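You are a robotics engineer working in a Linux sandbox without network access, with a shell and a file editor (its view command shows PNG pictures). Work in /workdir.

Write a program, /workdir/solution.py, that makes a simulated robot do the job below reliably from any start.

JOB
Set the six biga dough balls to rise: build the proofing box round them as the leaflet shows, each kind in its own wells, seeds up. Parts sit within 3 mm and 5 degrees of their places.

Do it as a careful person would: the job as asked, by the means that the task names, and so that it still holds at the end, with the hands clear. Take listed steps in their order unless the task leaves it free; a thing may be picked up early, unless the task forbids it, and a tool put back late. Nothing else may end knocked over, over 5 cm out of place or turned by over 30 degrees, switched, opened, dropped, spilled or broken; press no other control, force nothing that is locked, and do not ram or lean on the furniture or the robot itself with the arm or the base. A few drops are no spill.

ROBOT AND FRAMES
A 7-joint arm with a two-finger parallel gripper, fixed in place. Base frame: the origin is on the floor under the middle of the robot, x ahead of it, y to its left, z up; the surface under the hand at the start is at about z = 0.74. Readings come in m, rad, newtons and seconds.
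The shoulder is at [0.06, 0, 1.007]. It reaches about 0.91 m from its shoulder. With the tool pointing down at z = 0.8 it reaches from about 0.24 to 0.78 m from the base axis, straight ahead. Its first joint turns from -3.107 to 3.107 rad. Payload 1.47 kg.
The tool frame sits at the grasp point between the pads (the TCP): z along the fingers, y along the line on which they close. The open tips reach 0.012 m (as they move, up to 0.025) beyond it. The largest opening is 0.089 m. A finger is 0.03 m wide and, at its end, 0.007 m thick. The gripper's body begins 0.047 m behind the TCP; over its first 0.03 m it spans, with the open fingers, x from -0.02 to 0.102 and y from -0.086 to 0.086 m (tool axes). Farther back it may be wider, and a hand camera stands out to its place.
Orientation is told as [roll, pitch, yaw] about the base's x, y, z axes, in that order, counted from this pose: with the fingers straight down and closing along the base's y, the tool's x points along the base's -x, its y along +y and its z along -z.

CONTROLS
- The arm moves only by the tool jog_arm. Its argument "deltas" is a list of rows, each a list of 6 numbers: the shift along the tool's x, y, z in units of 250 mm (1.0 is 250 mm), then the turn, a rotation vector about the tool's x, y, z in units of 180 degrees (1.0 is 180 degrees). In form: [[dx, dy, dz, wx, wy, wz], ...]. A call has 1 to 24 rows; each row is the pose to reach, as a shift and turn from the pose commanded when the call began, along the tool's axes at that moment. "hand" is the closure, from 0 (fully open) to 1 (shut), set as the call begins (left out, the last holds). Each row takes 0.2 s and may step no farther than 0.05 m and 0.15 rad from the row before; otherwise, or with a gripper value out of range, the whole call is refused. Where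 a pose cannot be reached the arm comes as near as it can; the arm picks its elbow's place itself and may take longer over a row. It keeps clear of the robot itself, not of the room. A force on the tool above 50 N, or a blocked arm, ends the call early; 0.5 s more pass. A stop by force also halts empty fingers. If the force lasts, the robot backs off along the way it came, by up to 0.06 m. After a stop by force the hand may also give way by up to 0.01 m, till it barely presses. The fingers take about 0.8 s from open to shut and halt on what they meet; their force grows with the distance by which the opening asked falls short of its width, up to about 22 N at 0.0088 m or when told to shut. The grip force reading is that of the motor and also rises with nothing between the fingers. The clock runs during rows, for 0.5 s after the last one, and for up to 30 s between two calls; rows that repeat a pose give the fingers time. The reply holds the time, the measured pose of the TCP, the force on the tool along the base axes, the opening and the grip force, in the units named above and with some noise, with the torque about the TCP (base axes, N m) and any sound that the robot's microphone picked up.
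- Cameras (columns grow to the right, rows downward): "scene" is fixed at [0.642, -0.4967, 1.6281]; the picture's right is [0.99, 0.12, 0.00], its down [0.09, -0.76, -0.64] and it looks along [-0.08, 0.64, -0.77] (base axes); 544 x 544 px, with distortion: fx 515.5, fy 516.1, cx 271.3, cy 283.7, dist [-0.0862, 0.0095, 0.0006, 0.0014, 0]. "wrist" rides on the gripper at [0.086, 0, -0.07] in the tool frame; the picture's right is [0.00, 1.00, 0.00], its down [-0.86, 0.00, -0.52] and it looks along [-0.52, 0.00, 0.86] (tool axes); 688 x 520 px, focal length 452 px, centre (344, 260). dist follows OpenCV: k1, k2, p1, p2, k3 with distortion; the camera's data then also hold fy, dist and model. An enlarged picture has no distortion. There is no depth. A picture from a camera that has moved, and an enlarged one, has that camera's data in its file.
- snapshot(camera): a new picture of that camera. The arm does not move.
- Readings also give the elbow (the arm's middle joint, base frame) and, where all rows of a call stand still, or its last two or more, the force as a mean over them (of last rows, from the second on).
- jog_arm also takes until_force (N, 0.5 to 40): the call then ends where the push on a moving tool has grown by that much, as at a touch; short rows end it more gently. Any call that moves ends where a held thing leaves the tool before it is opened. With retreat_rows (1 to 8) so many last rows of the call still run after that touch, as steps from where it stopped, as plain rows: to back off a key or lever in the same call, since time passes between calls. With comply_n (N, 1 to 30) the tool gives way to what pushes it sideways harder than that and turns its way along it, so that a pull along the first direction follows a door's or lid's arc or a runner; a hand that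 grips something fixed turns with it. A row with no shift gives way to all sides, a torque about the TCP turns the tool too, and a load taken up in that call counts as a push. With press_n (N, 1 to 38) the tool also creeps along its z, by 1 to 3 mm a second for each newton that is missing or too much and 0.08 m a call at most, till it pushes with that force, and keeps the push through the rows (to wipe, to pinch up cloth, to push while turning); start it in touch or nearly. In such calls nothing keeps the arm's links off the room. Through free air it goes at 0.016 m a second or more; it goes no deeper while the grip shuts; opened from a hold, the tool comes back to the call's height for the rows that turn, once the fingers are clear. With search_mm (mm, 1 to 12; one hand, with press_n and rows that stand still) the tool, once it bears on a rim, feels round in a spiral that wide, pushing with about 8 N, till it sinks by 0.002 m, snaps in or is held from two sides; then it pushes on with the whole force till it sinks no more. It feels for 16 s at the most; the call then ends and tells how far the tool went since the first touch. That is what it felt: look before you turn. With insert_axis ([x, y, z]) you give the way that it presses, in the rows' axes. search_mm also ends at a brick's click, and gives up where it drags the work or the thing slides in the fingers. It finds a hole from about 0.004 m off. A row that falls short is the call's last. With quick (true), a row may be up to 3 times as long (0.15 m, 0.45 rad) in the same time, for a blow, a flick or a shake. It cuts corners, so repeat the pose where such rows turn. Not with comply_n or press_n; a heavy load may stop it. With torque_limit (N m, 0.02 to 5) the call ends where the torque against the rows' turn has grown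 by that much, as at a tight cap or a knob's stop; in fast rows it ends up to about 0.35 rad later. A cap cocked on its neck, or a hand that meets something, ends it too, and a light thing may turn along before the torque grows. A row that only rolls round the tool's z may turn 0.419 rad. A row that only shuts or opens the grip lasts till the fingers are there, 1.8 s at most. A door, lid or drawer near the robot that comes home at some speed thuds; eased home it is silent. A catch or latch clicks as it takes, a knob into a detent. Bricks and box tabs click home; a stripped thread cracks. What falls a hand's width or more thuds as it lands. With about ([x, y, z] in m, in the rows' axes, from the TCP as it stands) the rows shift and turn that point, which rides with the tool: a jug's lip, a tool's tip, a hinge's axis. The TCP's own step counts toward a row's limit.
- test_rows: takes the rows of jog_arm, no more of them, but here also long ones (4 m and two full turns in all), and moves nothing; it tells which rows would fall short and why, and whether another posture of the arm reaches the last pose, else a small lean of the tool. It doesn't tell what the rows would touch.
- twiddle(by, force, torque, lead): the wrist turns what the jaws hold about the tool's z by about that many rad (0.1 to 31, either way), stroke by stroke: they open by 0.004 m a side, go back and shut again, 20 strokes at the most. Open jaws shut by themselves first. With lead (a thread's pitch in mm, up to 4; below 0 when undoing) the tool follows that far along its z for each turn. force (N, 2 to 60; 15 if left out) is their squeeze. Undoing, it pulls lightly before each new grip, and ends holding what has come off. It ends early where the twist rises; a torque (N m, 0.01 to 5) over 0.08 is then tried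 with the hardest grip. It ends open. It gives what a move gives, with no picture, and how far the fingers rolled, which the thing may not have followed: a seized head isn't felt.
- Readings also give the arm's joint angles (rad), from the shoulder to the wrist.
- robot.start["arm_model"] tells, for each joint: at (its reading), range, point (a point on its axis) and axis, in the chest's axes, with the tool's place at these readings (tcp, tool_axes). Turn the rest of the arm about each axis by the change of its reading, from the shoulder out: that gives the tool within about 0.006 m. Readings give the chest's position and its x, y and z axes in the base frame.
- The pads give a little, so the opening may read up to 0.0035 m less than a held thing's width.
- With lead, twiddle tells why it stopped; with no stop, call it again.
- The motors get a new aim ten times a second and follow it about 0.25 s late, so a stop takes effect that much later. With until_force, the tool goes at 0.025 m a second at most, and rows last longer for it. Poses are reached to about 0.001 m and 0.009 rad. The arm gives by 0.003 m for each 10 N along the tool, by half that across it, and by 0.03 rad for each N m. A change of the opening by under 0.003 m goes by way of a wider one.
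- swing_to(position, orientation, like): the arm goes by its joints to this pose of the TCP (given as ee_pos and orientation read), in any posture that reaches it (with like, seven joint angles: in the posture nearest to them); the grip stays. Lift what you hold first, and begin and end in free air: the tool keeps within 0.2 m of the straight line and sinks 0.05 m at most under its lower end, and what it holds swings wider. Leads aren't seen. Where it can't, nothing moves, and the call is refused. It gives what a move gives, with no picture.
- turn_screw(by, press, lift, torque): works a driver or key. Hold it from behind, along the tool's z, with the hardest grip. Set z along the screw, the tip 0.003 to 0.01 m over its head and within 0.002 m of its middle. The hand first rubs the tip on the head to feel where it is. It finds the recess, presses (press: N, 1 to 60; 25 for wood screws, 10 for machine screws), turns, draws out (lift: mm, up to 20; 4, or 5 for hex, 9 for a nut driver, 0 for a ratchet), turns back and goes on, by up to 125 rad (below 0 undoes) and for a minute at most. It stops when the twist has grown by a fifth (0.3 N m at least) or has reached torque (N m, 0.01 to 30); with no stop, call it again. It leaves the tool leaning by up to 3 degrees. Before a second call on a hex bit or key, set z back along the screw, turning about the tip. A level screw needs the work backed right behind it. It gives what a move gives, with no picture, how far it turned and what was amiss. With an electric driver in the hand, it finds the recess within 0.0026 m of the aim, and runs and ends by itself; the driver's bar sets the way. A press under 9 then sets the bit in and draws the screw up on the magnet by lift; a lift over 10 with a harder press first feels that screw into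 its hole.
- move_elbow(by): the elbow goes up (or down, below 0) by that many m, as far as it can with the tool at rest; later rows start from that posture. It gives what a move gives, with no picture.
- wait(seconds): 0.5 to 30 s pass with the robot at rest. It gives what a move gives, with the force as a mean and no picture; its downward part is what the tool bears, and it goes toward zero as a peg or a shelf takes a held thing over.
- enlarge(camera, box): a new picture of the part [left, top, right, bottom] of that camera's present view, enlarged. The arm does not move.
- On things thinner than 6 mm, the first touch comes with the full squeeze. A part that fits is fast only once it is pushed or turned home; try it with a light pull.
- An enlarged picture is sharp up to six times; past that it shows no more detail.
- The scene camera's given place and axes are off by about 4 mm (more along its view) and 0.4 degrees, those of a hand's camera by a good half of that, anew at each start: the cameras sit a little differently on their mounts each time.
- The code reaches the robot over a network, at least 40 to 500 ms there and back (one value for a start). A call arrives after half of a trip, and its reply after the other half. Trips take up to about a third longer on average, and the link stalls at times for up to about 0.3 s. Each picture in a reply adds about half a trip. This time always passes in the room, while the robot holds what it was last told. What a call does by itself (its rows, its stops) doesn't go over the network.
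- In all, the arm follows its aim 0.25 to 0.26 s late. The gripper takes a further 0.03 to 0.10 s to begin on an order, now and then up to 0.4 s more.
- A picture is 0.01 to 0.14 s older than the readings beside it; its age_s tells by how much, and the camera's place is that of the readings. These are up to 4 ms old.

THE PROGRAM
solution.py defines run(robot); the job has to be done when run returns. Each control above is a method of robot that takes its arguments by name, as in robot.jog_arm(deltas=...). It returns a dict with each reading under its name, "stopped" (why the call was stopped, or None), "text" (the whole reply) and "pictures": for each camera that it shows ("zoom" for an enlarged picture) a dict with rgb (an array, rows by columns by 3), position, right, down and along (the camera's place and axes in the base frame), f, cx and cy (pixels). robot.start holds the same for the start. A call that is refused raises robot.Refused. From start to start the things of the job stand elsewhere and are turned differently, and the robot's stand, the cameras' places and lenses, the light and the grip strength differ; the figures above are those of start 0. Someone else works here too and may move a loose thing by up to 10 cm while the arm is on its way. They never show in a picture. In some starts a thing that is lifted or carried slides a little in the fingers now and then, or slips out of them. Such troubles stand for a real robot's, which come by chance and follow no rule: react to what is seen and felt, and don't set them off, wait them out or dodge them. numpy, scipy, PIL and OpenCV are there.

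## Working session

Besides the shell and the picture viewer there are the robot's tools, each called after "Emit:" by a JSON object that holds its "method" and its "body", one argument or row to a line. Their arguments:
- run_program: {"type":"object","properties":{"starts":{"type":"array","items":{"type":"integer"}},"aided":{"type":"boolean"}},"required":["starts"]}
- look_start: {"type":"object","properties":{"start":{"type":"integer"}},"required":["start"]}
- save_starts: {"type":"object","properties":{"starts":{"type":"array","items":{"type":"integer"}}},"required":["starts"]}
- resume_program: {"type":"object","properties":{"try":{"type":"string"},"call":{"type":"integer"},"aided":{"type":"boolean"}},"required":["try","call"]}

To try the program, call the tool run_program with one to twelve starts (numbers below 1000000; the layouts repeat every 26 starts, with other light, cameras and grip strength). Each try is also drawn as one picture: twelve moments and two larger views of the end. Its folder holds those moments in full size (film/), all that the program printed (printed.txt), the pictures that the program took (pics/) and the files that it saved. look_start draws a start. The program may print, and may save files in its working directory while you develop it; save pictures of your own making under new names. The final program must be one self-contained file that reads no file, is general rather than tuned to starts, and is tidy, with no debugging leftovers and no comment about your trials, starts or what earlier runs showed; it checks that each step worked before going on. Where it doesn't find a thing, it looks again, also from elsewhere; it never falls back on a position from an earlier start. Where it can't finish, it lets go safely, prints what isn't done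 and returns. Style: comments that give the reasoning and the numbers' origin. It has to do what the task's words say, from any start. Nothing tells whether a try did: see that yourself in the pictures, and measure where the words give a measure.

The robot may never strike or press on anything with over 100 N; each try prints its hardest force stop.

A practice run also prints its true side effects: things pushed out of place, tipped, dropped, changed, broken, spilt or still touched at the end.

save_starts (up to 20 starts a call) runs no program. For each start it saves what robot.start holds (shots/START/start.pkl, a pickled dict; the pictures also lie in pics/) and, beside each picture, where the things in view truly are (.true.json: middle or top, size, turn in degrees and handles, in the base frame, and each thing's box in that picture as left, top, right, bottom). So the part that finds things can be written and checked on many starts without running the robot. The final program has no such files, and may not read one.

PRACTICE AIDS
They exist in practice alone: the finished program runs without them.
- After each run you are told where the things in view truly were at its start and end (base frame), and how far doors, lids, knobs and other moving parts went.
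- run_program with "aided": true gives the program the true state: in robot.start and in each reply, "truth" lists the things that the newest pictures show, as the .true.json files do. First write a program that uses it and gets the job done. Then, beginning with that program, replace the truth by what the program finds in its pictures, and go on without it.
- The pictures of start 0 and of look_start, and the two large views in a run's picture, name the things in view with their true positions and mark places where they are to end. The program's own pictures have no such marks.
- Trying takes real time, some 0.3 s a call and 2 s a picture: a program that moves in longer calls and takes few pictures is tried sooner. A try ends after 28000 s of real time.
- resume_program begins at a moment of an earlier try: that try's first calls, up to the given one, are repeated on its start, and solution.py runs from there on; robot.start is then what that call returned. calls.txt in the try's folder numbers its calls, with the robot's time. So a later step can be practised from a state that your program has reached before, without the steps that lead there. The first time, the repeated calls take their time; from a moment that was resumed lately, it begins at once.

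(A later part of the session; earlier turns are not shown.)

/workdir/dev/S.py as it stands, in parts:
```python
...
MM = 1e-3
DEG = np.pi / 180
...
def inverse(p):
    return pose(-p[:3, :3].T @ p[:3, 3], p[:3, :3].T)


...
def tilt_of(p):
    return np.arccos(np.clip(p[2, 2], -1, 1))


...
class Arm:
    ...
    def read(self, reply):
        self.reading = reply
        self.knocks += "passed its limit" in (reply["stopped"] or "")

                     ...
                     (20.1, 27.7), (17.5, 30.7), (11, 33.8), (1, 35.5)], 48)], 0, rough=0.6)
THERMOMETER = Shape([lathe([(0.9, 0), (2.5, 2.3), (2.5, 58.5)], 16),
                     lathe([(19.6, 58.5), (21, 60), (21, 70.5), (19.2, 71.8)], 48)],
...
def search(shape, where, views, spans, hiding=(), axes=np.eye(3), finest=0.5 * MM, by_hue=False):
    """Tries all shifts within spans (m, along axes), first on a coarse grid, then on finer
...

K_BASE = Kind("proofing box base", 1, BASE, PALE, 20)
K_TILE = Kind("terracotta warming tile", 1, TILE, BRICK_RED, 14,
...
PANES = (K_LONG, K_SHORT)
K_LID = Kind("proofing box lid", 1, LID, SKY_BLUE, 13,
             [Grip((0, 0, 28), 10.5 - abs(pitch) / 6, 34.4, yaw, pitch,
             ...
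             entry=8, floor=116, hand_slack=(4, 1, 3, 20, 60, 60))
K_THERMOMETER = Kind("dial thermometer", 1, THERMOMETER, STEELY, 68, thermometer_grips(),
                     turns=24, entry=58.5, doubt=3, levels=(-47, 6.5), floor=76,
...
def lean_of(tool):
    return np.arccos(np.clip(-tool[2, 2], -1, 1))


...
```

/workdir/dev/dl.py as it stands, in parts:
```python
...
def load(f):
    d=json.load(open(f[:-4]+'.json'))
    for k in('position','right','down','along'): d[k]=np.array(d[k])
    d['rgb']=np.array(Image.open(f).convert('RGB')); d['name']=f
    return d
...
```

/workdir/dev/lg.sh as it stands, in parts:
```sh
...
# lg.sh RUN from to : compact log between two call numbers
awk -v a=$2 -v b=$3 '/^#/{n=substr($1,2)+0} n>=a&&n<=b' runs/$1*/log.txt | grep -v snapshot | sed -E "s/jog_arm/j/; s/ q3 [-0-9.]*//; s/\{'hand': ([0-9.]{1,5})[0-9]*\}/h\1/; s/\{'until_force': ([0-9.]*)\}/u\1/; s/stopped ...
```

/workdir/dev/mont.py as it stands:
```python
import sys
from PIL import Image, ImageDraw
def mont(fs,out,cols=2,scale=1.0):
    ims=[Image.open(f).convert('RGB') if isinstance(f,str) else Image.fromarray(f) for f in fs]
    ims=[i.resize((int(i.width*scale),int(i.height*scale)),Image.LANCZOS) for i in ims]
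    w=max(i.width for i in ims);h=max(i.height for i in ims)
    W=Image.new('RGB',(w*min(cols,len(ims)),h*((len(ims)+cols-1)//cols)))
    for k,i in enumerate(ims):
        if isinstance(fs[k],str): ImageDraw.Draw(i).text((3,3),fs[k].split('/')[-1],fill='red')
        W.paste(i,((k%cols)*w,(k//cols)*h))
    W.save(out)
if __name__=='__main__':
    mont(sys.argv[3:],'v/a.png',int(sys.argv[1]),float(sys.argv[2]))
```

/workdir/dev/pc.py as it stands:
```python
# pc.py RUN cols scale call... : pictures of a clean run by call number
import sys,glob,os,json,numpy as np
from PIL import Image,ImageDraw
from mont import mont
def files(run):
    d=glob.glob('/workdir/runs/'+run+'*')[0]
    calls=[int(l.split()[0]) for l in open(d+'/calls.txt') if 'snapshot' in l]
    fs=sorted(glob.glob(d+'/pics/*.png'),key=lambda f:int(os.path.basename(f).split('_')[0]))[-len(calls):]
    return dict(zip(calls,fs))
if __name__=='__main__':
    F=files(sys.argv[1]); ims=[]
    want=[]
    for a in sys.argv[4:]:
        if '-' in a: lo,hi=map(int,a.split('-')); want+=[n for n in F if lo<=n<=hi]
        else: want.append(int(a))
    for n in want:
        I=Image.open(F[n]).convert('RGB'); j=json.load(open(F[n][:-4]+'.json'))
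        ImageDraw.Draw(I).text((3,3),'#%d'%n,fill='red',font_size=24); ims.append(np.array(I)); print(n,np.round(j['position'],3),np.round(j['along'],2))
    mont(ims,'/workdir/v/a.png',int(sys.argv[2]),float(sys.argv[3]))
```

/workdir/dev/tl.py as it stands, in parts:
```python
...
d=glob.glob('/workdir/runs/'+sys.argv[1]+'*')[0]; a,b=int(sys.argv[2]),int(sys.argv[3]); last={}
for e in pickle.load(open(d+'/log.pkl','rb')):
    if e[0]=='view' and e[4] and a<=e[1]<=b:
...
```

View /workdir/v/a.png

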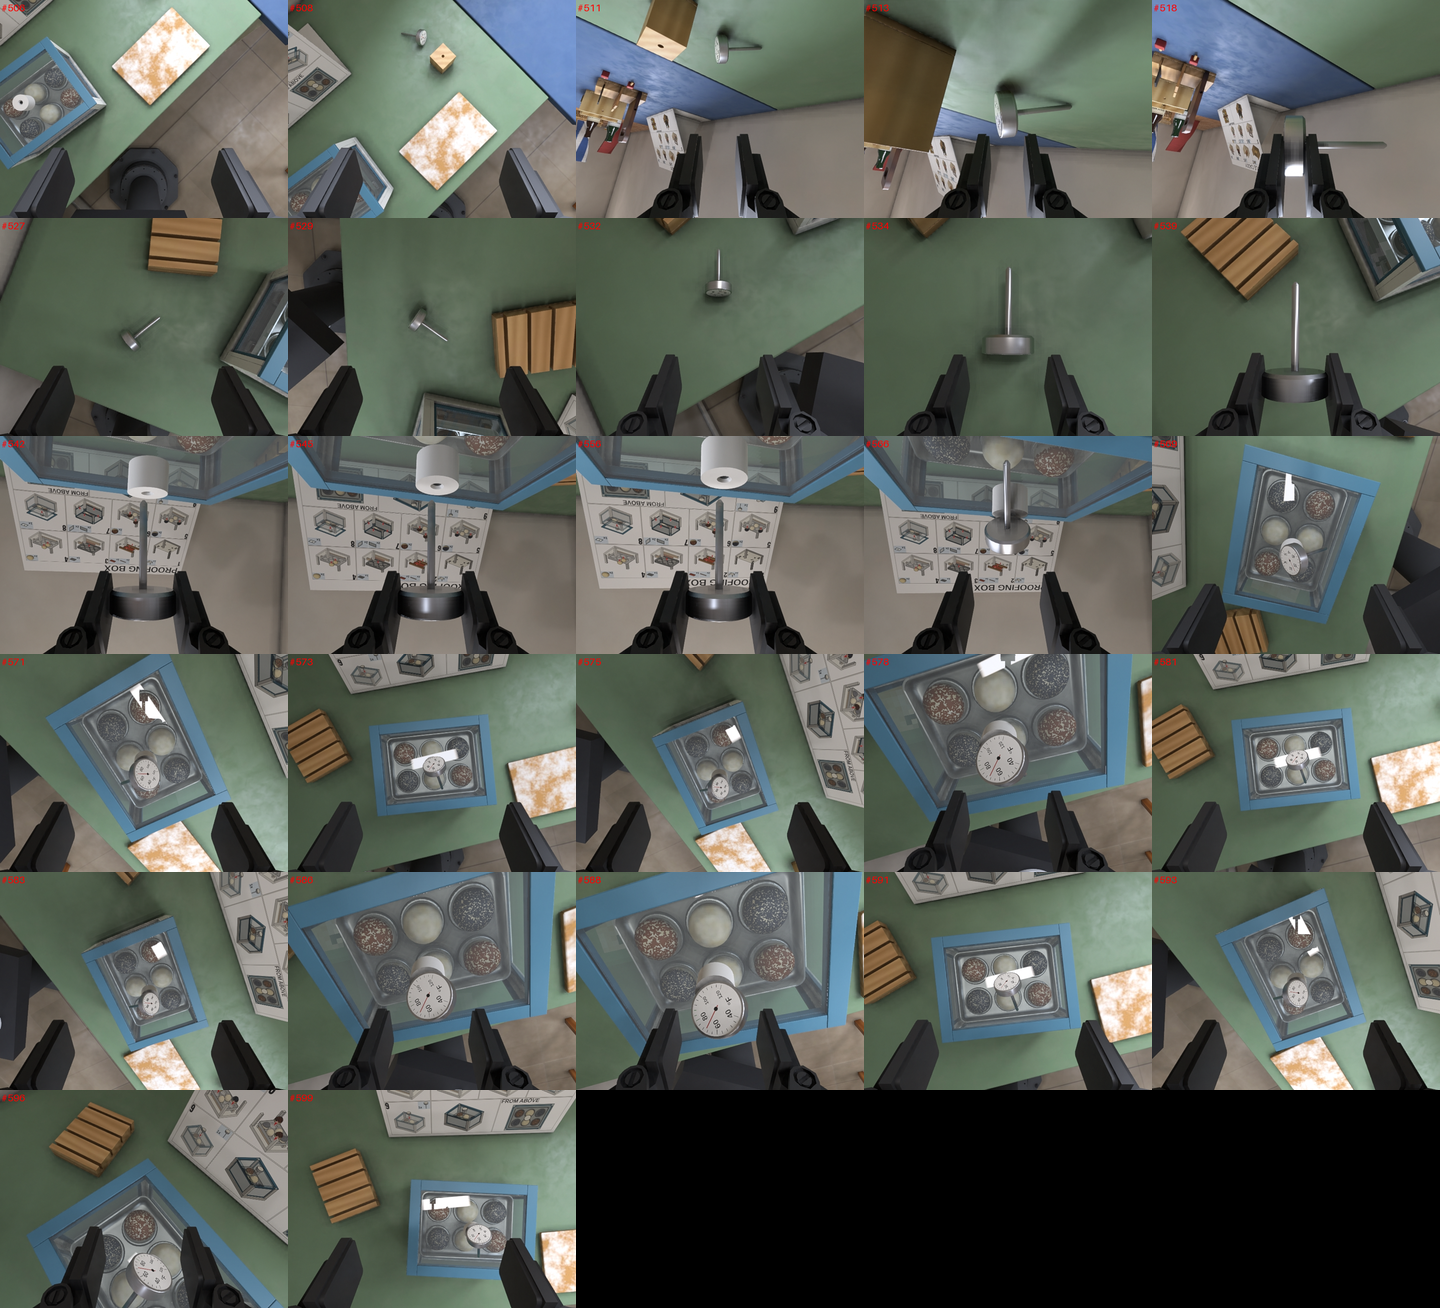

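```bash
cd /workdir; cat dev/tl.py; cat > dev/t105.py <<'E'
import sys,pickle,glob,numpy as np,re
sys.path.insert(0,'dev')
from S import *
np.set_printoptions(suppress=True,precision=1,linewidth=200)
for d in sorted(glob.glob('runs/03[0-8]*')):
    try: L=pickle.load(open(d+'/log.pkl','rb'))
    except Exception: continue
    txt=open(d+'/log.txt').read()
    if '===== 15' not in txt or '===== 14' not in txt: continue
    t14=txt[txt.index('===== 14'):txt.index('===== 15')]; t15=txt[txt.index('===== 15'):]
    n15=int(re.search(r'call (\d+)',t15).group(1)); n14=int(re.search(r'call (\d+)',t14).group(1))
    V=[e for e in L if e[0]=='view' and e[4]]
    def tr(e,name):
        T=[t for t in e[4] if t['name']==name]; return T[0] if T else None
    base=[tr(e,'proofing box base') for e in V if tr(e,'proofing box base')][-1]
    lids=[(e[1],np.array(tr(e,'proofing box lid')['centre'])) for e in V if tr(e,'proofing box lid') and e[1]>n14]
    st=[e[1] for e in L if e[0]=='state'][-1]; R=st['things'][0][1][:2,:2]
    off=lambda c:(c-base['centre'])[:2]@R/MM
    held=[c for n,c in lids if 0.872<c[2]<0.886]
    placed=[c for n,c in lids if n<=n15]
    th=[]
    for e in V:
        t=tr(e,'dial thermometer')
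        if e[1]>n15 and t and np.hypot(*(np.array(t['centre'])-base['centre'])[:2])<0.012 and 0.9<t['centre'][2]<0.935:
            th.append((round(lean_of(e[2])/DEG),t.get('tilt_deg',t.get('tilt'))))
    ch=re.findall(r'check (\S+)',t14)
    print(d[5:],'lid held',off(held[-1]) if held else '','placed',off(placed[-1]),'meas',ch[-1:],'end',off(lids[-1][1]),'| therm',th,'entries',re.findall(r'entry (\w)',t15),re.findall(r'check (\S+)',t15))
print(V[-1][4][0])
E
python3 dev/t105.py; python3 dev/pc.py 040_start260 6 0.35 528-640 > /tmp/o.txt
```

```text
import sys,pickle,glob,numpy as np
sys.path.insert(0,'/workdir/dev')
d=glob.glob('/workdir/runs/'+sys.argv[1]+'*')[0]; a,b=int(sys.argv[2]),int(sys.argv[3]); last={}
for e in pickle.load(open(d+'/log.pkl','rb')):
    if e[0]=='view' and e[4] and a<=e[1]<=b:
        for key in sys.argv[4:]:
            s=' '.join('%s/%s/%s'%([round(1000*x) for x in t['centre']],round(t.get('yaw',t.get('turn',0))),t.get('tilt')) for t in e[4] if key in t['name']).replace(', ',',')
            if s and s!=last.get(key): print(e[1],key,s); last[key]=s
032_start124 lid held [0.7 0.7] placed [0. 0.] meas ['[-0.06,0.15,-0.]'] end [0. 0.] | therm [] entries ['F'] ['[-0.62,-3.83,-0.]', '[0.32,0.4,0.45]']
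032_start126 lid held [1. 1.] placed [ 1. -0.] meas ['[1.13,-0.72,-0.67]'] end [-1. -2.] | therm [] entries ['F'] ['[2.52,2.18,0.]', '[1.08,1.33,0.1]']
032_start75 lid held [0.7 0.7] placed [0.7 0.7] meas ['[-1.26,0.56,0.]'] end [-1.4 -0. ] | therm [] entries ['T', 'F', 'F'] ['[-3.41,1.11,-0.01]', '[0.44,0.62,1.31]']
032_start76 lid held [0. 0.] placed [ 1.4 -0. ] meas ['[1.3,-0.28,0.31]'] end [-0.  -1.4] | therm [] entries ['F', 'F'] ['[2.77,3.51,0.]', '[-0.86,1.88,1.27]']
032_start77 lid held [0. 0.] placed [0. 0.] meas ['[-0.75,0.27,0.16]'] end [1.4 1.4] | therm [] entries ['F', 'F', 'F', 'F', 'F'] ['[4.71,3.7,0.]', '[0.94,0.24,1.32]']
032_start78 lid held [ 2.8 -1.4] placed [ 0.7 -0.7] meas ['[0.69,1.26,0.]'] end [ 1.4 -1.4] | therm [] entries ['F'] ['[-4.22,0.1,0.01]', '[-0.49,0.03,0.94]']
032_start80 lid held [1. 1.] placed [-1.  0.] meas ['[-0.57,0.12,-0.16]'] end [-2.  1.] | therm [] entries ['F', 'F'] ['[-3.76,1.88,0.]', '[-0.66,0.01,1.18]']
032_start82 lid held [-1.3 -1.5] placed [ 0.8 -0.6] meas ['[0.76,-0.07,0.59]'] end [-0.1  1.4] | therm [] entries ['F'] ['[1.81,-0.49,-0.]']
034_start211 lid held [ 1. -1.] placed [1. 1.] meas ['[0.5,0.81,0.29]'] end [-1.  0.] | therm [] entries ['F'] ['[1.77,2.03,0.]', '[-0.19,-2.03,1.27]']
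034_start214 lid held [ 0.8 -0.6] placed [0.6 0.8] meas ['[-0.37,0.38,0.04]'] end [0.6 0.8] | therm [] entries ['F'] ['[-0.22,-1.11,-0.]']
034_start216 lid held [ 1.4 -1.4] placed [0.7 0.7] meas ['[-0.06,0.74,0.39]'] end [0.7 0.7] | therm [] entries ['F'] ['[0.95,2.5,-0.]', '[-0.49,-0.68,1.45]']
034_start218 lid held [2.1 0.8] placed [0. 0.] meas ['[0.13,0.39,0.19]'] end [1.2 1.9] | therm [] entries ['F'] ['[-2.52,-3.16,-0.]', '[-1.35,-0.94,0.64]']
034_start220 lid held [0.7 0.7] placed [1.5 1.4] meas ['[1.12,1.53,0.34]'] end [1.5 1.4] | therm [] entries ['F'] ['[-0.45,-1.26,-0.]']
034_start221 lid held [0. 0.] placed [ 0. -1.] meas ['[-0.43,-0.41,0.27]'] end [1.9 1.1] | therm [] entries ['F'] ['[3.47,2.86,-0.]', '[0.21,0.42,0.58]']
034_start222 lid held [2.  0.1] placed [1. 1.] meas ['[0.89,1.56,0.05]'] end [1. 0.] | therm [] entries ['F'] ['[-1.42,-4.42,0.]', '[0.36,-1.11,1.14]']
034_start224 lid held [-0.9  0.3] placed [0.7 1.9] meas ['[0.16,1.32,1.19]'] end [0.3 0.9] | therm [] entries ['F', 'F', 'F'] ['[-2.,-0.9,0.]']
037_start234 lid held [0.7 0.7] placed [0.7 0.7] meas ['[-0.18,0.41,0.21]'] end [1.4 1.4] | therm [] entries ['F'] ['[-3.17,-3.12,-0.]', '[-0.64,-0.75,1.58]']
037_start235 lid held [0. 0.] placed [1. 0.] meas ['[1.17,-0.4,0.19]'] end [1. 1.] | therm [] entries ['F'] ['[-0.98,5.19,0.01]', '[-0.72,1.24,1.54]']
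037_start236 lid held [0. 0.] placed [1. 0.] meas ['[0.12,0.31,0.58]'] end [-1.  1.] | therm [] entries ['F'] ['[4.09,-1.44,0.]', '[-0.47,0.05,1.31]']
037_start239 lid held [0.8 0.6] placed [0.8 0.6] meas ['[0.42,0.5,0.39]'] end [0.8 0.6] | therm [] entries [] []
037_start249 lid held [ 0.1 -1. ] placed [ 0.1 -1. ] meas ['[-0.33,-0.88,0.29]'] end [ 0.1 -1. ] | therm [] entries ['F'] ['[-2.6,-2.29,-0.]', '[-0.65,-0.34,1.47]']
037_start251 lid held [-0.7  0.7] placed [1.4 0. ] meas ['[0.81,-0.63,0.36]'] end [2.1 0.8] | therm [] entries ['T', 'F'] ['[-2.95,-2.92,-0.]', '[-0.63,0.18,1.4]']
037_start253 lid held [1.4 0. ] placed [1.4 1.4] meas ['[0.38,0.68,0.01]'] end [0.7 0.7] | therm [] entries ['F'] ['[2.87,2.35,0.]', '[0.43,0.75,0.48]']
037_start255 lid held [0. 0.] placed [-0. -1.] meas ['[0.31,-0.97,0.44]'] end [-0. -1.] | therm [] entries ['F'] ['[3.,-1.98,0.]', '[0.78,-0.05,1.3]']
037_start258 lid held [0.  1.4] placed [-0.7  0.7] meas ['[-0.39,0.15,0.25]'] end [-1.5 -1.4] | therm [] entries ['F'] ['[2.62,2.3,0.]', '[-0.35,-0.23,1.32]']
{'name': 'proofing box base', 'centre': [0.409, 0.323, 0.799], 'size': [0.246, 0.186, 0.118], 'yaw': -43.0, 'tilt': 0, 'foot_top_z': [0.74, 0.858]}
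```

View /workdir/v/a.png

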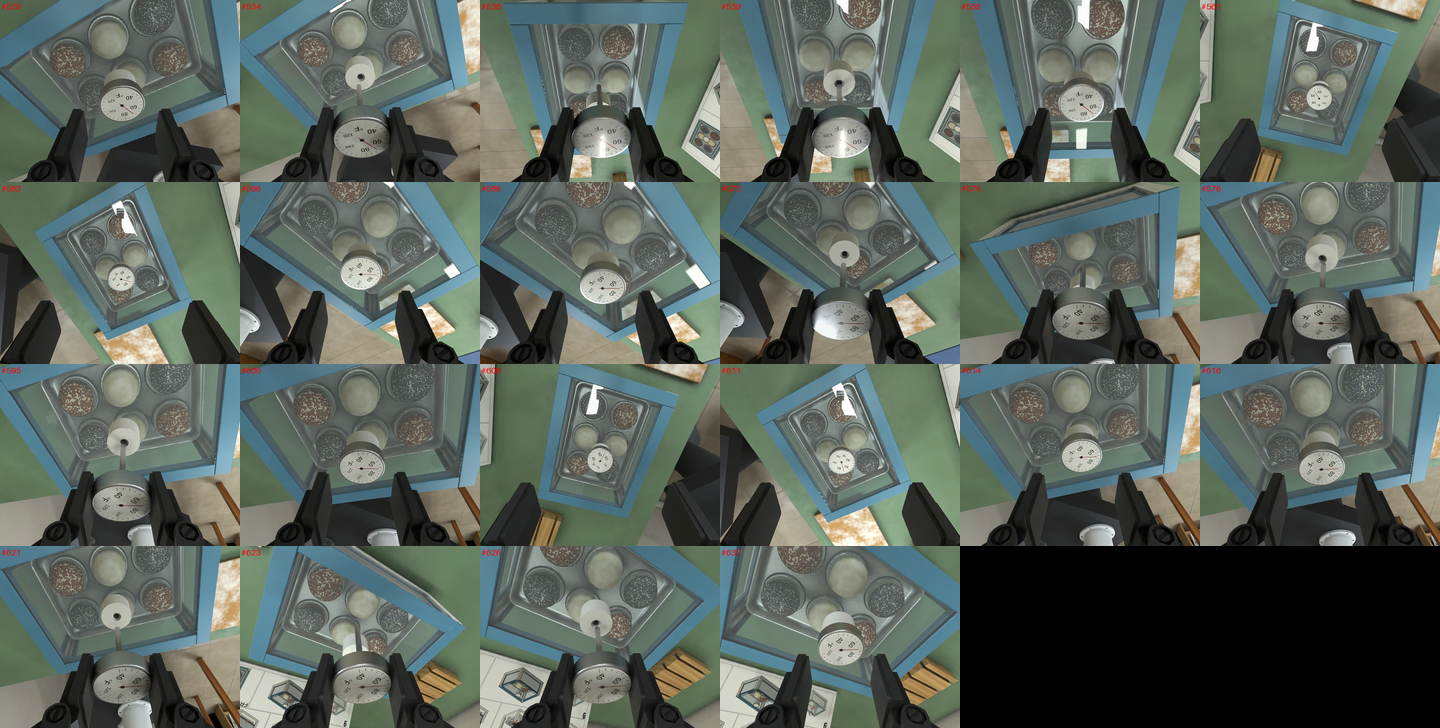

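```bash
cd /workdir; cat > dev/t106.py <<'E'
import sys,pickle,glob,numpy as np,re
sys.path.insert(0,'dev')
from S import *
np.set_printoptions(suppress=True,precision=1,linewidth=200)
for d in sorted(glob.glob('runs/03[0-8]*')+glob.glob('runs/02[5-9]*')):
    try: L=pickle.load(open(d+'/log.pkl','rb'))
    except Exception: continue
    V={e[1]:e for e in L if e[0]=='view'}
    seq={};first={}
    for e in L:
        if e[0]=='fit' and e[1]=='THERMOMETER' and len(e[8])==6 and abs(e[8][4]-.15)<1e-9 and abs(e[8][0]-.004)<1e-9:
            n=e[4][0]; first.setdefault(n,e)
            if n not in seq or e[6]>seq[n][6]+.03: seq[n]=e
    if not seq: continue
    out=[]
    for n,e in seq.items():
        T=V[n][2]; sw=lambda w:np.arctan2(*((inverse(T)@w)[[0,2],2]*(1,-1)))/DEG
        t=[t for t in (V[n][4] or []) if t['name']=='dial thermometer']
        out.append('%d: %.0f>%.0f s%.2f%s'%(n,sw(first[n][2]),sw(e[3]),e[6],' tilt %.0f/%s'%(tilt_of(e[3])/DEG,t[0]['tilt']) if t else ''))
    txt=open(d+'/log.txt').read(); t15=txt[txt.index('===== 15'):] if '===== 15' in txt else ''
    print(d[5:],' | '.join(out[-4:]),''.join(re.findall(r'entry (\w)',t15)))
E
python3 dev/t106.py
```

```text
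026_start55 599: -60>-61 s0.83 | 620: -60>-61 s0.83 | 641: -60>-63 s0.81 | 662: -60>-62 s0.80 
026_start59 779: -60>-61 s0.70 | 800: -45>-48 s0.73 | 805: -47>-43 s0.85 | 808: -43>-42 s0.86 F
027_start64 457: -54>-56 s0.80 tilt 75/73 | 459: -56>-55 s0.82 | 462: -55>-51 s0.69 tilt 4/1 F
028_start67 548: -53>-56 s0.80 | 580: -45>-41 s0.57 | 585: -41>-43 s0.85 | 588: -43>-42 s0.86 FFFFF
029_start69 438: -90>-74 s0.67 | 460: -54>-53 s0.66 | 463: -53>-56 s0.81 | 466: -56>-56 s0.88 F
029_start72 510: -29>-13 s0.88 | 531: -54>-54 s0.61 
029_start73 546: -45>-44 s0.90 | 550: -44>-42 s0.89 | 553: -42>-42 s0.87 F
029_start74 570: -54>-52 s0.65 | 574: -52>-56 s0.76 | 577: -52>-54 s0.80 F
032_start124 555: -52>-26 s0.86 | 577: -54>-56 s0.65 | 584: -56>-56 s0.78 | 587: -56>-56 s0.75 F
032_start126 507: -45>-43 s0.62 | 511: -44>-42 s0.81 | 514: -42>-42 s0.87 F
032_start75 536: -45>-50 s0.84 | 538: -50>-49 s0.82 | 541: -49>-44 s0.80 TFF
032_start76 491: -45>-44 s0.83 | 497: -44>-42 s0.88 | 500: -42>-42 s0.81 FF
032_start77 476: -45>-43 s0.82 | 478: -43>-43 s0.81 | 481: -43>-42 s0.91 | 500: -42>-46 s0.89 FFFFF
032_start78 669: -45>-48 s0.72 | 673: -48>-44 s0.87 | 676: -44>-42 s0.89 F
032_start80 466: -45>-49 s0.55 | 469: -43>-42 s0.84 | 472: -42>-42 s0.82 FF
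032_start82 465: -110>158 s0.89 | 487: -45>-43 s0.73 | 492: -43>-43 s0.88 | 495: -43>-42 s0.86 F
034_start211 531: -72>-73 s0.99 | 553: -36>-36 s0.81 | 558: -36>-35 s0.91 | 561: -35>-35 s0.89 F
034_start214 547: 162>67 s0.97 | 576: -54>-48 s0.48 | 579: -50>-56 s0.85 | 582: -56>-55 s0.82 F
034_start216 486: -51>-5 s0.77 | 508: -54>-49 s0.56 | 511: -49>-50 s0.83 | 514: -50>-55 s0.83 F
034_start218 522: -54>-54 s0.63 | 531: -53>-52 s0.80 | 534: -52>-52 s0.77 F
034_start220 501: -54>-57 s0.54 | 509: -57>-54 s0.77 | 512: -55>-56 s0.83 F
034_start221 570: -45>-41 s0.60 | 573: -42>-42 s0.86 | 576: -42>-42 s0.86 F
034_start222 544: -15>-15 s0.98 tilt 6/6 | 552: -15>-15 s0.92 | 555: -15>-16 s0.92 F
034_start224 586: -36>-39 s0.84 | 589: -39>-40 s0.77 | 592: -40>-42 s0.73 | 603: -42>-33 s0.89 FFF
037_start234 475: -36>-42 s0.79 | 478: -42>-36 s0.99 | 481: -36>-36 s0.97 F
037_start235 489: -54>-56 s0.53 | 493: -54>-53 s0.76 | 496: -53>-52 s0.74 F
037_start236 594: -45>-49 s0.64 | 597: -49>-49 s0.79 | 600: -49>-49 s0.81 F
037_start249 575: -36>-36 s0.90 | 578: -36>-35 s1.00 | 581: -35>-35 s0.96 F
037_start251 492: -90>-89 s0.96 | 514: -54>-46 s0.59 | 517: -46>-55 s0.81 | 520: -54>-54 s0.78 TF
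037_start253 476: -36>-43 s0.54 | 480: -43>-36 s0.98 | 483: -36>-36 s0.89 F
037_start255 521: -36>-40 s0.80 | 524: -39>-35 s0.90 | 527: -35>-35 s0.91 F
037_start258 501: -36>-43 s0.76 | 506: -43>-35 s0.88 | 509: -35>-35 s0.92 F
038_start239 550: -55>-55 s0.86 | 569: -0>0 s0.94 | 571: 0>-0 s0.88 | 574: -0>-0 s0.90 FF
```

```bash
cd /workdir/dev; wc -l src/*; cat src/90_job.py
```

```text
   107 src/10_geom.py
   195 src/20_arm.py
   166 src/30_shapes.py
    95 src/40_parts.py
   207 src/50_vision.py
   159 src/55_match.py
   186 src/60_kinds.py
   177 src/65_find.py
   171 src/70_cell.py
   242 src/75_watch.py
   342 src/80_skills.py
   279 src/90_job.py
  2326 total
# --------------------------------------------------------------------------------------
# The job
# --------------------------------------------------------------------------------------

def seat_at(x, y, z, yaw=0):
    return level(x * MM, y * MM, z * MM, yaw * DEG)


def well(column, row):
    return seat_at(column * WELL_X, row * WELL_Y, WELL_FLOOR)


def wells_off(pan, place):
    """How far the pan's outer wells are from where they would be with the pan at place."""
    wells = [well(*corner)[:3, 3] for corner in CORNERS]
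    return np.hypot(*(apply(pan, wells) - apply(place, wells)).T[:2]).max()


PAN_SEAT = seat_at(0, 0, PAN_LEVEL)

# The leaflet's steps as (part, what takes it, its seat there). The tile goes in before the
# rails of the same step, which would leave the fingers no room.
STEPS = [(K_TILE, K_BASE, seat_at(0, 0, PLATE_TOP)),
         (K_RAIL, K_BASE, seat_at(0, 50, PLATE_TOP)), (K_RAIL, K_BASE, seat_at(0, -50, PLATE_TOP)),
         (K_PAN, K_BASE, PAN_SEAT),
         (FLOURED, K_PAN, well(0, 1)), (FLOURED, K_PAN, well(0, -1)),
         (POPPY, K_PAN, well(1, 1)), (POPPY, K_PAN, well(-1, -1)),
         (FLAX, K_PAN, well(-1, 1)), (FLAX, K_PAN, well(1, -1)),
         (K_LONG, K_BASE, seat_at(0, 85.5, PLATE_TOP)),
         (K_LONG, K_BASE, seat_at(0, -85.5, PLATE_TOP)),
         (K_SHORT, K_BASE, seat_at(115.5, 0, PLATE_TOP, 90)),
         (K_SHORT, K_BASE, seat_at(-115.5, 0, PLATE_TOP, 90)),
         (K_LID, K_BASE, seat_at(0, 0, POST_TOP - 8)),
         (K_THERMOMETER, K_LID, seat_at(0, 0, KNOB_TOP - 58.5))]


class Job(Builder):
    drawn = 0.0                             # how far the pane stand has been drawn nearer
    missed = None                           # the thing that was last missed

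    def set_stand(self):
        """A pane can only be drawn straight out of its slot, and an upright hand may not
        reach the far ones. Then the stand is slid nearer by its nearest pane, and slid back
        before the last panes leave it."""
        arm, panes = self.arm, self.loose_panes()
        handle = min(panes, key=lambda t: arm.bearing(t.where[:3, 3])[1])
        inward = turn(UP * yaw_of(handle.where))[:, 1]
        inward *= np.sign(inward @ (arm.pivots[0] - handle.where[:3, 3]))

        def grips(pane, drawn):
            where = shifted(pane.where, inward * (drawn - self.drawn))
            return [grip for grip in pane.kind.grips if self.reaches(where @ grip.tool)]

        needed = next((d for d in np.arange(0, 0.13, 0.01) if all(grips(t, d) for t in panes)), 0)
        if needed > self.drawn + 2 * MM or (needed < self.drawn - 0.015 and len(panes) <= 2):
            needed += 5 * MM * (needed > 0)
            grip = self.choose_grip(handle, handle.where, [handle.where], grips(handle, needed))
            if not grip:
                raise Bump("there is no way to slide the pane stand")
            self.grasp(handle, grip)
            start = arm.tool
            arm.jog(Arm.line(arm.aim, shifted(arm.aim, inward * (needed - self.drawn)), 5 * MM),
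                    until_force=15)
            slid = inward @ (arm.tool - start)[:3, 3]
            note("slid", slid / MM, needed / MM)
            self.drawn += slid
            for thing in panes + [self.one(K_RACK)]:
                thing.where = shifted(thing.where, inward * slid)
            self.open_and_leave(grip.coming)

    def right_rail(self, rail):
        """Stands a rail that lies on its side upright on the lid's knob; on the table, the
        hand has no room to lean so far. Rolled by 63 degrees, the rail is past its balance
        (55 degrees) and sinks onto its narrow face as the fingers open."""
        self.find(K_LID)
        lid = self.one(K_LID)
        self.refit(lid, self.side_views(lid))
        knob = apply(lid.where, UP * KNOB_TOP * MM)
        edge = pose((0, RAIL.box[0, 1], 0))
        on_edge = edge @ pose(axes=turn((27 * DEG, 0, 0))) @ inverse(edge)
        places = [level(*knob, yaw * DEG) @ on_edge for yaw in range(0, 360, 15)]
        grip = self.choose_grip(rail, rail.where, places)
        if not grip:
            raise Bump("there is no way to stand the rail up")
        self.take(rail, grip)
        self.lay_down(places)
        rail.where, rail.lost = level(*knob, yaw_of(rail.where)), False

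    def fetch(self, kind, host, seat):
        """Takes a part of this kind, in a grip in which it can be set in its seat. Where
        there is none, the part is first laid down in a handier way."""
        goal = host.where @ seat
        loose = [t for t in self.things if t.kind is kind]
        loose = [t for t in loose if t.seat is seat] or [t for t in loose if not t.host]
        # One that has fallen into the box goes first. The outer panes go before the inner
        # ones, as the stand tips and jams when its last pane is drawn from an end.
        loose.sort(key=lambda t: (distance(t.where, host.where) > 0.13,
                                  -distance(t.where, self.one(K_RACK).where)))
        if kind in PANES and not loose[0].host:
            self.set_stand()
        for thing in loose:
            if kind.shape is BALL:
                self.size_up(thing)
            if kind is K_RAIL and lies_over(thing.where):
                self.right_rail(thing)
            grip = self.choose_grip(thing, thing.where, [goal])
            if grip:
                return self.take(thing, grip)
        for thing in loose:
            if kind.shape is BALL:          # as nearly upright as one grip can turn it
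                choices = (self.resting_places(thing, tilt * DEG)
                           for tilt in (0, *range(25, 181, 15)))
            else:
                choices = ([p for p in self.resting_places(thing, skip=skip)
                            if self.choose_grip(thing, p, [goal])] for skip in range(4))
            for places in choices:
                grip = self.choose_grip(thing, thing.where, places)
                if grip:
                    note("lay", tilt_of(thing.where) / DEG, tilt_of(places[0]) / DEG, lean_of(thing.where @ grip.taking) / DEG)
                    self.take(thing, grip)
                    self.lay_down(places)
                    raise Trouble(f"the {kind.name} had to be laid down first")
        raise Bump(f"there is no way to take the {kind.name}")

    def misfit(self, thing, views):
        """What is wrong with how a part sits, if anything; the job allows 3 mm and 5 degrees."""
        self.refit(thing.host, views, 3 * MM, HOST_SLACK)
        place = thing.host.where @ thing.seat
        # A height needs two views. A ball that is over its well's middle lies on its floor.
        rise = 3 if len(views) > 1 and thing.kind.shape is not BALL else 0
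        slack = thing.kind.rest_slack * (1, 1, rise, 1, 1, 1)
        self.refit(thing, views, slack=slack)
        off = inverse(place) @ thing.where
        skew = abs(wrap(yaw_of(off), np.pi)) if len(thing.kind.turns) == 2 else 0
        note("check", off[:3, 3] / MM, skew / DEG, tilt_of(off) / DEG)
        if np.hypot(*off[:2, 3]) > 2.3 * MM or abs(off[2, 3]) > 2.5 * MM or skew > 2 * DEG:
            return f"the {thing.kind.name} lies {np.linalg.norm(off[:3, 3]) / MM:.1f} mm off"
        middle = apply(thing.where, thing.kind.shape.middle)
        if thing.kind in SEEDED and seeded_side(middle, views)[2] < np.cos(20 * DEG):
            return f"the {thing.kind.name} lies askew"

    def check(self, thing):
        """Looks whether the part lies in its place: from where the hand is and, if that
        leaves a doubt, from two sides. A ball is only measured well from straight above;
        the lid hides the base from there."""
        place = thing.where
        middle = apply(place, thing.kind.shape.middle)
        views = [self.look_at(middle, 0.2) if thing.kind.shape is BALL else self.picture()]
        try:
            if thing.kind is not K_LID and not self.misfit(thing, views):
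                return
        except Missing:
            pass
        self.relocate(thing, place)
        fault = self.misfit(thing, self.side_views(thing) + views * (thing.kind.shape is BALL))
        if fault:
            raise Trouble(fault)

    def slide_pan(self, pan, back):
        """Moves the pan on the rails by back, measuring in pictures how far it has come."""
        arm = self.arm
        grip = self.choose_grip(pan, pan.where, [back @ pan.where])
        if not grip:
            raise Trouble("there is no way to take the roll pan")
        self.grasp(pan, grip)
        goal = back @ levelled(pan.where)
        for _ in range(5):
            self.refit(pan, [self.picture()], 3 * MM, FLAT_SLACK)
            if wells_off(pan.where, goal) < 0.8 * MM:
                break
            before = arm.tool
            arm.settle(goal @ inverse(levelled(pan.where)) @ before,
                       (inverse(before) @ pan.where)[:3, 3], tries=1)
            moved = levelled(arm.tool @ inverse(before) @ pan.where)
            self.relocate(pan, at_height(moved, goal[2, 3]))
        self.open_and_leave(grip.coming)

    def true_up(self):
        """The pan lies loose on the rails, and the fingers may have pushed it as they left a
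        well. So it is slid back to its place before the panes shut it in."""
        self.find(K_BASE, K_PAN)
        base, pan = self.one(K_BASE), self.one(K_PAN)
        pan.host, pan.seat = base, PAN_SEAT
        for enough in np.array([1.6, 1.8, 2.3, 2.3]) * MM:
            views = self.side_views(pan)
            self.refit(base, views, 3 * MM, HOST_SLACK)
            self.refit(pan, views, 3 * MM, FLAT_SLACK, sure=0.2)
            place = min((base.where @ PAN_SEAT @ turned for turned in K_PAN.turns),
                        key=lambda p: wells_off(pan.where, p))
            note("pan", (inverse(place) @ pan.where)[:3, 3] / MM, wrap(yaw_of(pan.where) - yaw_of(place)) / DEG)
            if wells_off(pan.where, place) < enough:
                return
            self.slide_pan(pan, at_height(place, pan.where[2, 3]) @ inverse(levelled(pan.where)))
        raise Trouble("the roll pan has been pushed out of its place")

    def recover(self, trouble):
        print(f"Trying again: {trouble}.")
        note("TROUBLE", trouble)
        if self.held and not self.holds():
            thing, self.held = self.held, None
            thing.where = at_height(self.arm.tool @ self.in_hand, TABLE)
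            thing.lost = thing.tumbled = True
        elif self.held and isinstance(trouble, BadGrip) and self.held.kind not in PANES:
            self.lay_down(self.resting_places(self.held))
        if isinstance(trouble, Missing):
            # What sits in the box has most likely been moved along with it.
            along = trouble.thing.host and trouble.thing is not self.missed
            (self.one(K_BASE) if along else trouble.thing).lost = True
            self.missed = trouble.thing
        if isinstance(trouble, Bump):
            self.take_stock()

    def persist(self, action, *arguments):
        """Tries an action until it works. After two hard knocks something unseen is in the
        way, and going on would do harm."""
        trouble = None
        for _ in range(8):
            try:
                if trouble:
                    self.recover(trouble)
                return action(*arguments)
            except (Trouble, self.robot.Refused) as caught:
                trouble = caught
            if self.arm.knocks >= 2 or self.fruitless >= 2:
                break
        raise Trouble(trouble)

    def get_ready(self):
        views = [] if len(self.walls) else self.take_stock()
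        self.find(K_BASE)
        self.calibrate(views)

    def put(self, kind, host, seat):
        self.find(K_BASE, host.kind, kind)
        if not self.held:
            self.fetch(kind, host, seat)
        thing = self.held
        self.set_down(host, seat)
        self.check(thing)
        if kind is FLOURED:                 # it has no seeds to show its tilt from above
            place = thing.where
            self.size_up(thing)
            if tilt_of(thing.where) > 24 * DEG:
                raise Trouble(f"the {kind.name} lies askew")
            thing.where = place

    def step(self, kind, host_kind, seat):
        if kind is K_THERMOMETER:
            self.one(kind).lost = True      # from high up, its thin stem was hardly seen
        self.persist(self.put, kind, self.one(host_kind), seat)
        if host_kind is K_PAN and all(t.host for t in self.things if t.kind.shape is BALL):
            self.persist(self.true_up)

    def stand_back(self):
        """Puts down what is still held, a pane in its stand, and lifts the hand clear."""
        for skip in range(3):
            try:
                if self.held and self.holds():
                    self.lay_down([self.held.home] if self.held.kind in PANES
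                                  else self.resting_places(self.held, skip=skip))
                self.held = None
                self.rise()
                return self.arm.move(self.arm.within_reach(raised(self.arm.aim, 0.05)))
            except (Trouble, self.robot.Refused) as trouble:
                print(f"The hand is not clear yet: {trouble}.")


def run(robot):
    job, done = Job(robot), 0
    try:
        job.persist(job.get_ready)
        for step in STEPS:
            job.step(*step)
            done += 1
        print("The proofing box is built round the six dough balls.")
    except Exception as trouble:            # whatever it is, the hand has to let go safely
        print(f"Giving up: {trouble}.")
        print("Not done: " + ", ".join(kind.name for kind, _, _ in STEPS[done:]) + ".")
    job.stand_back()
```

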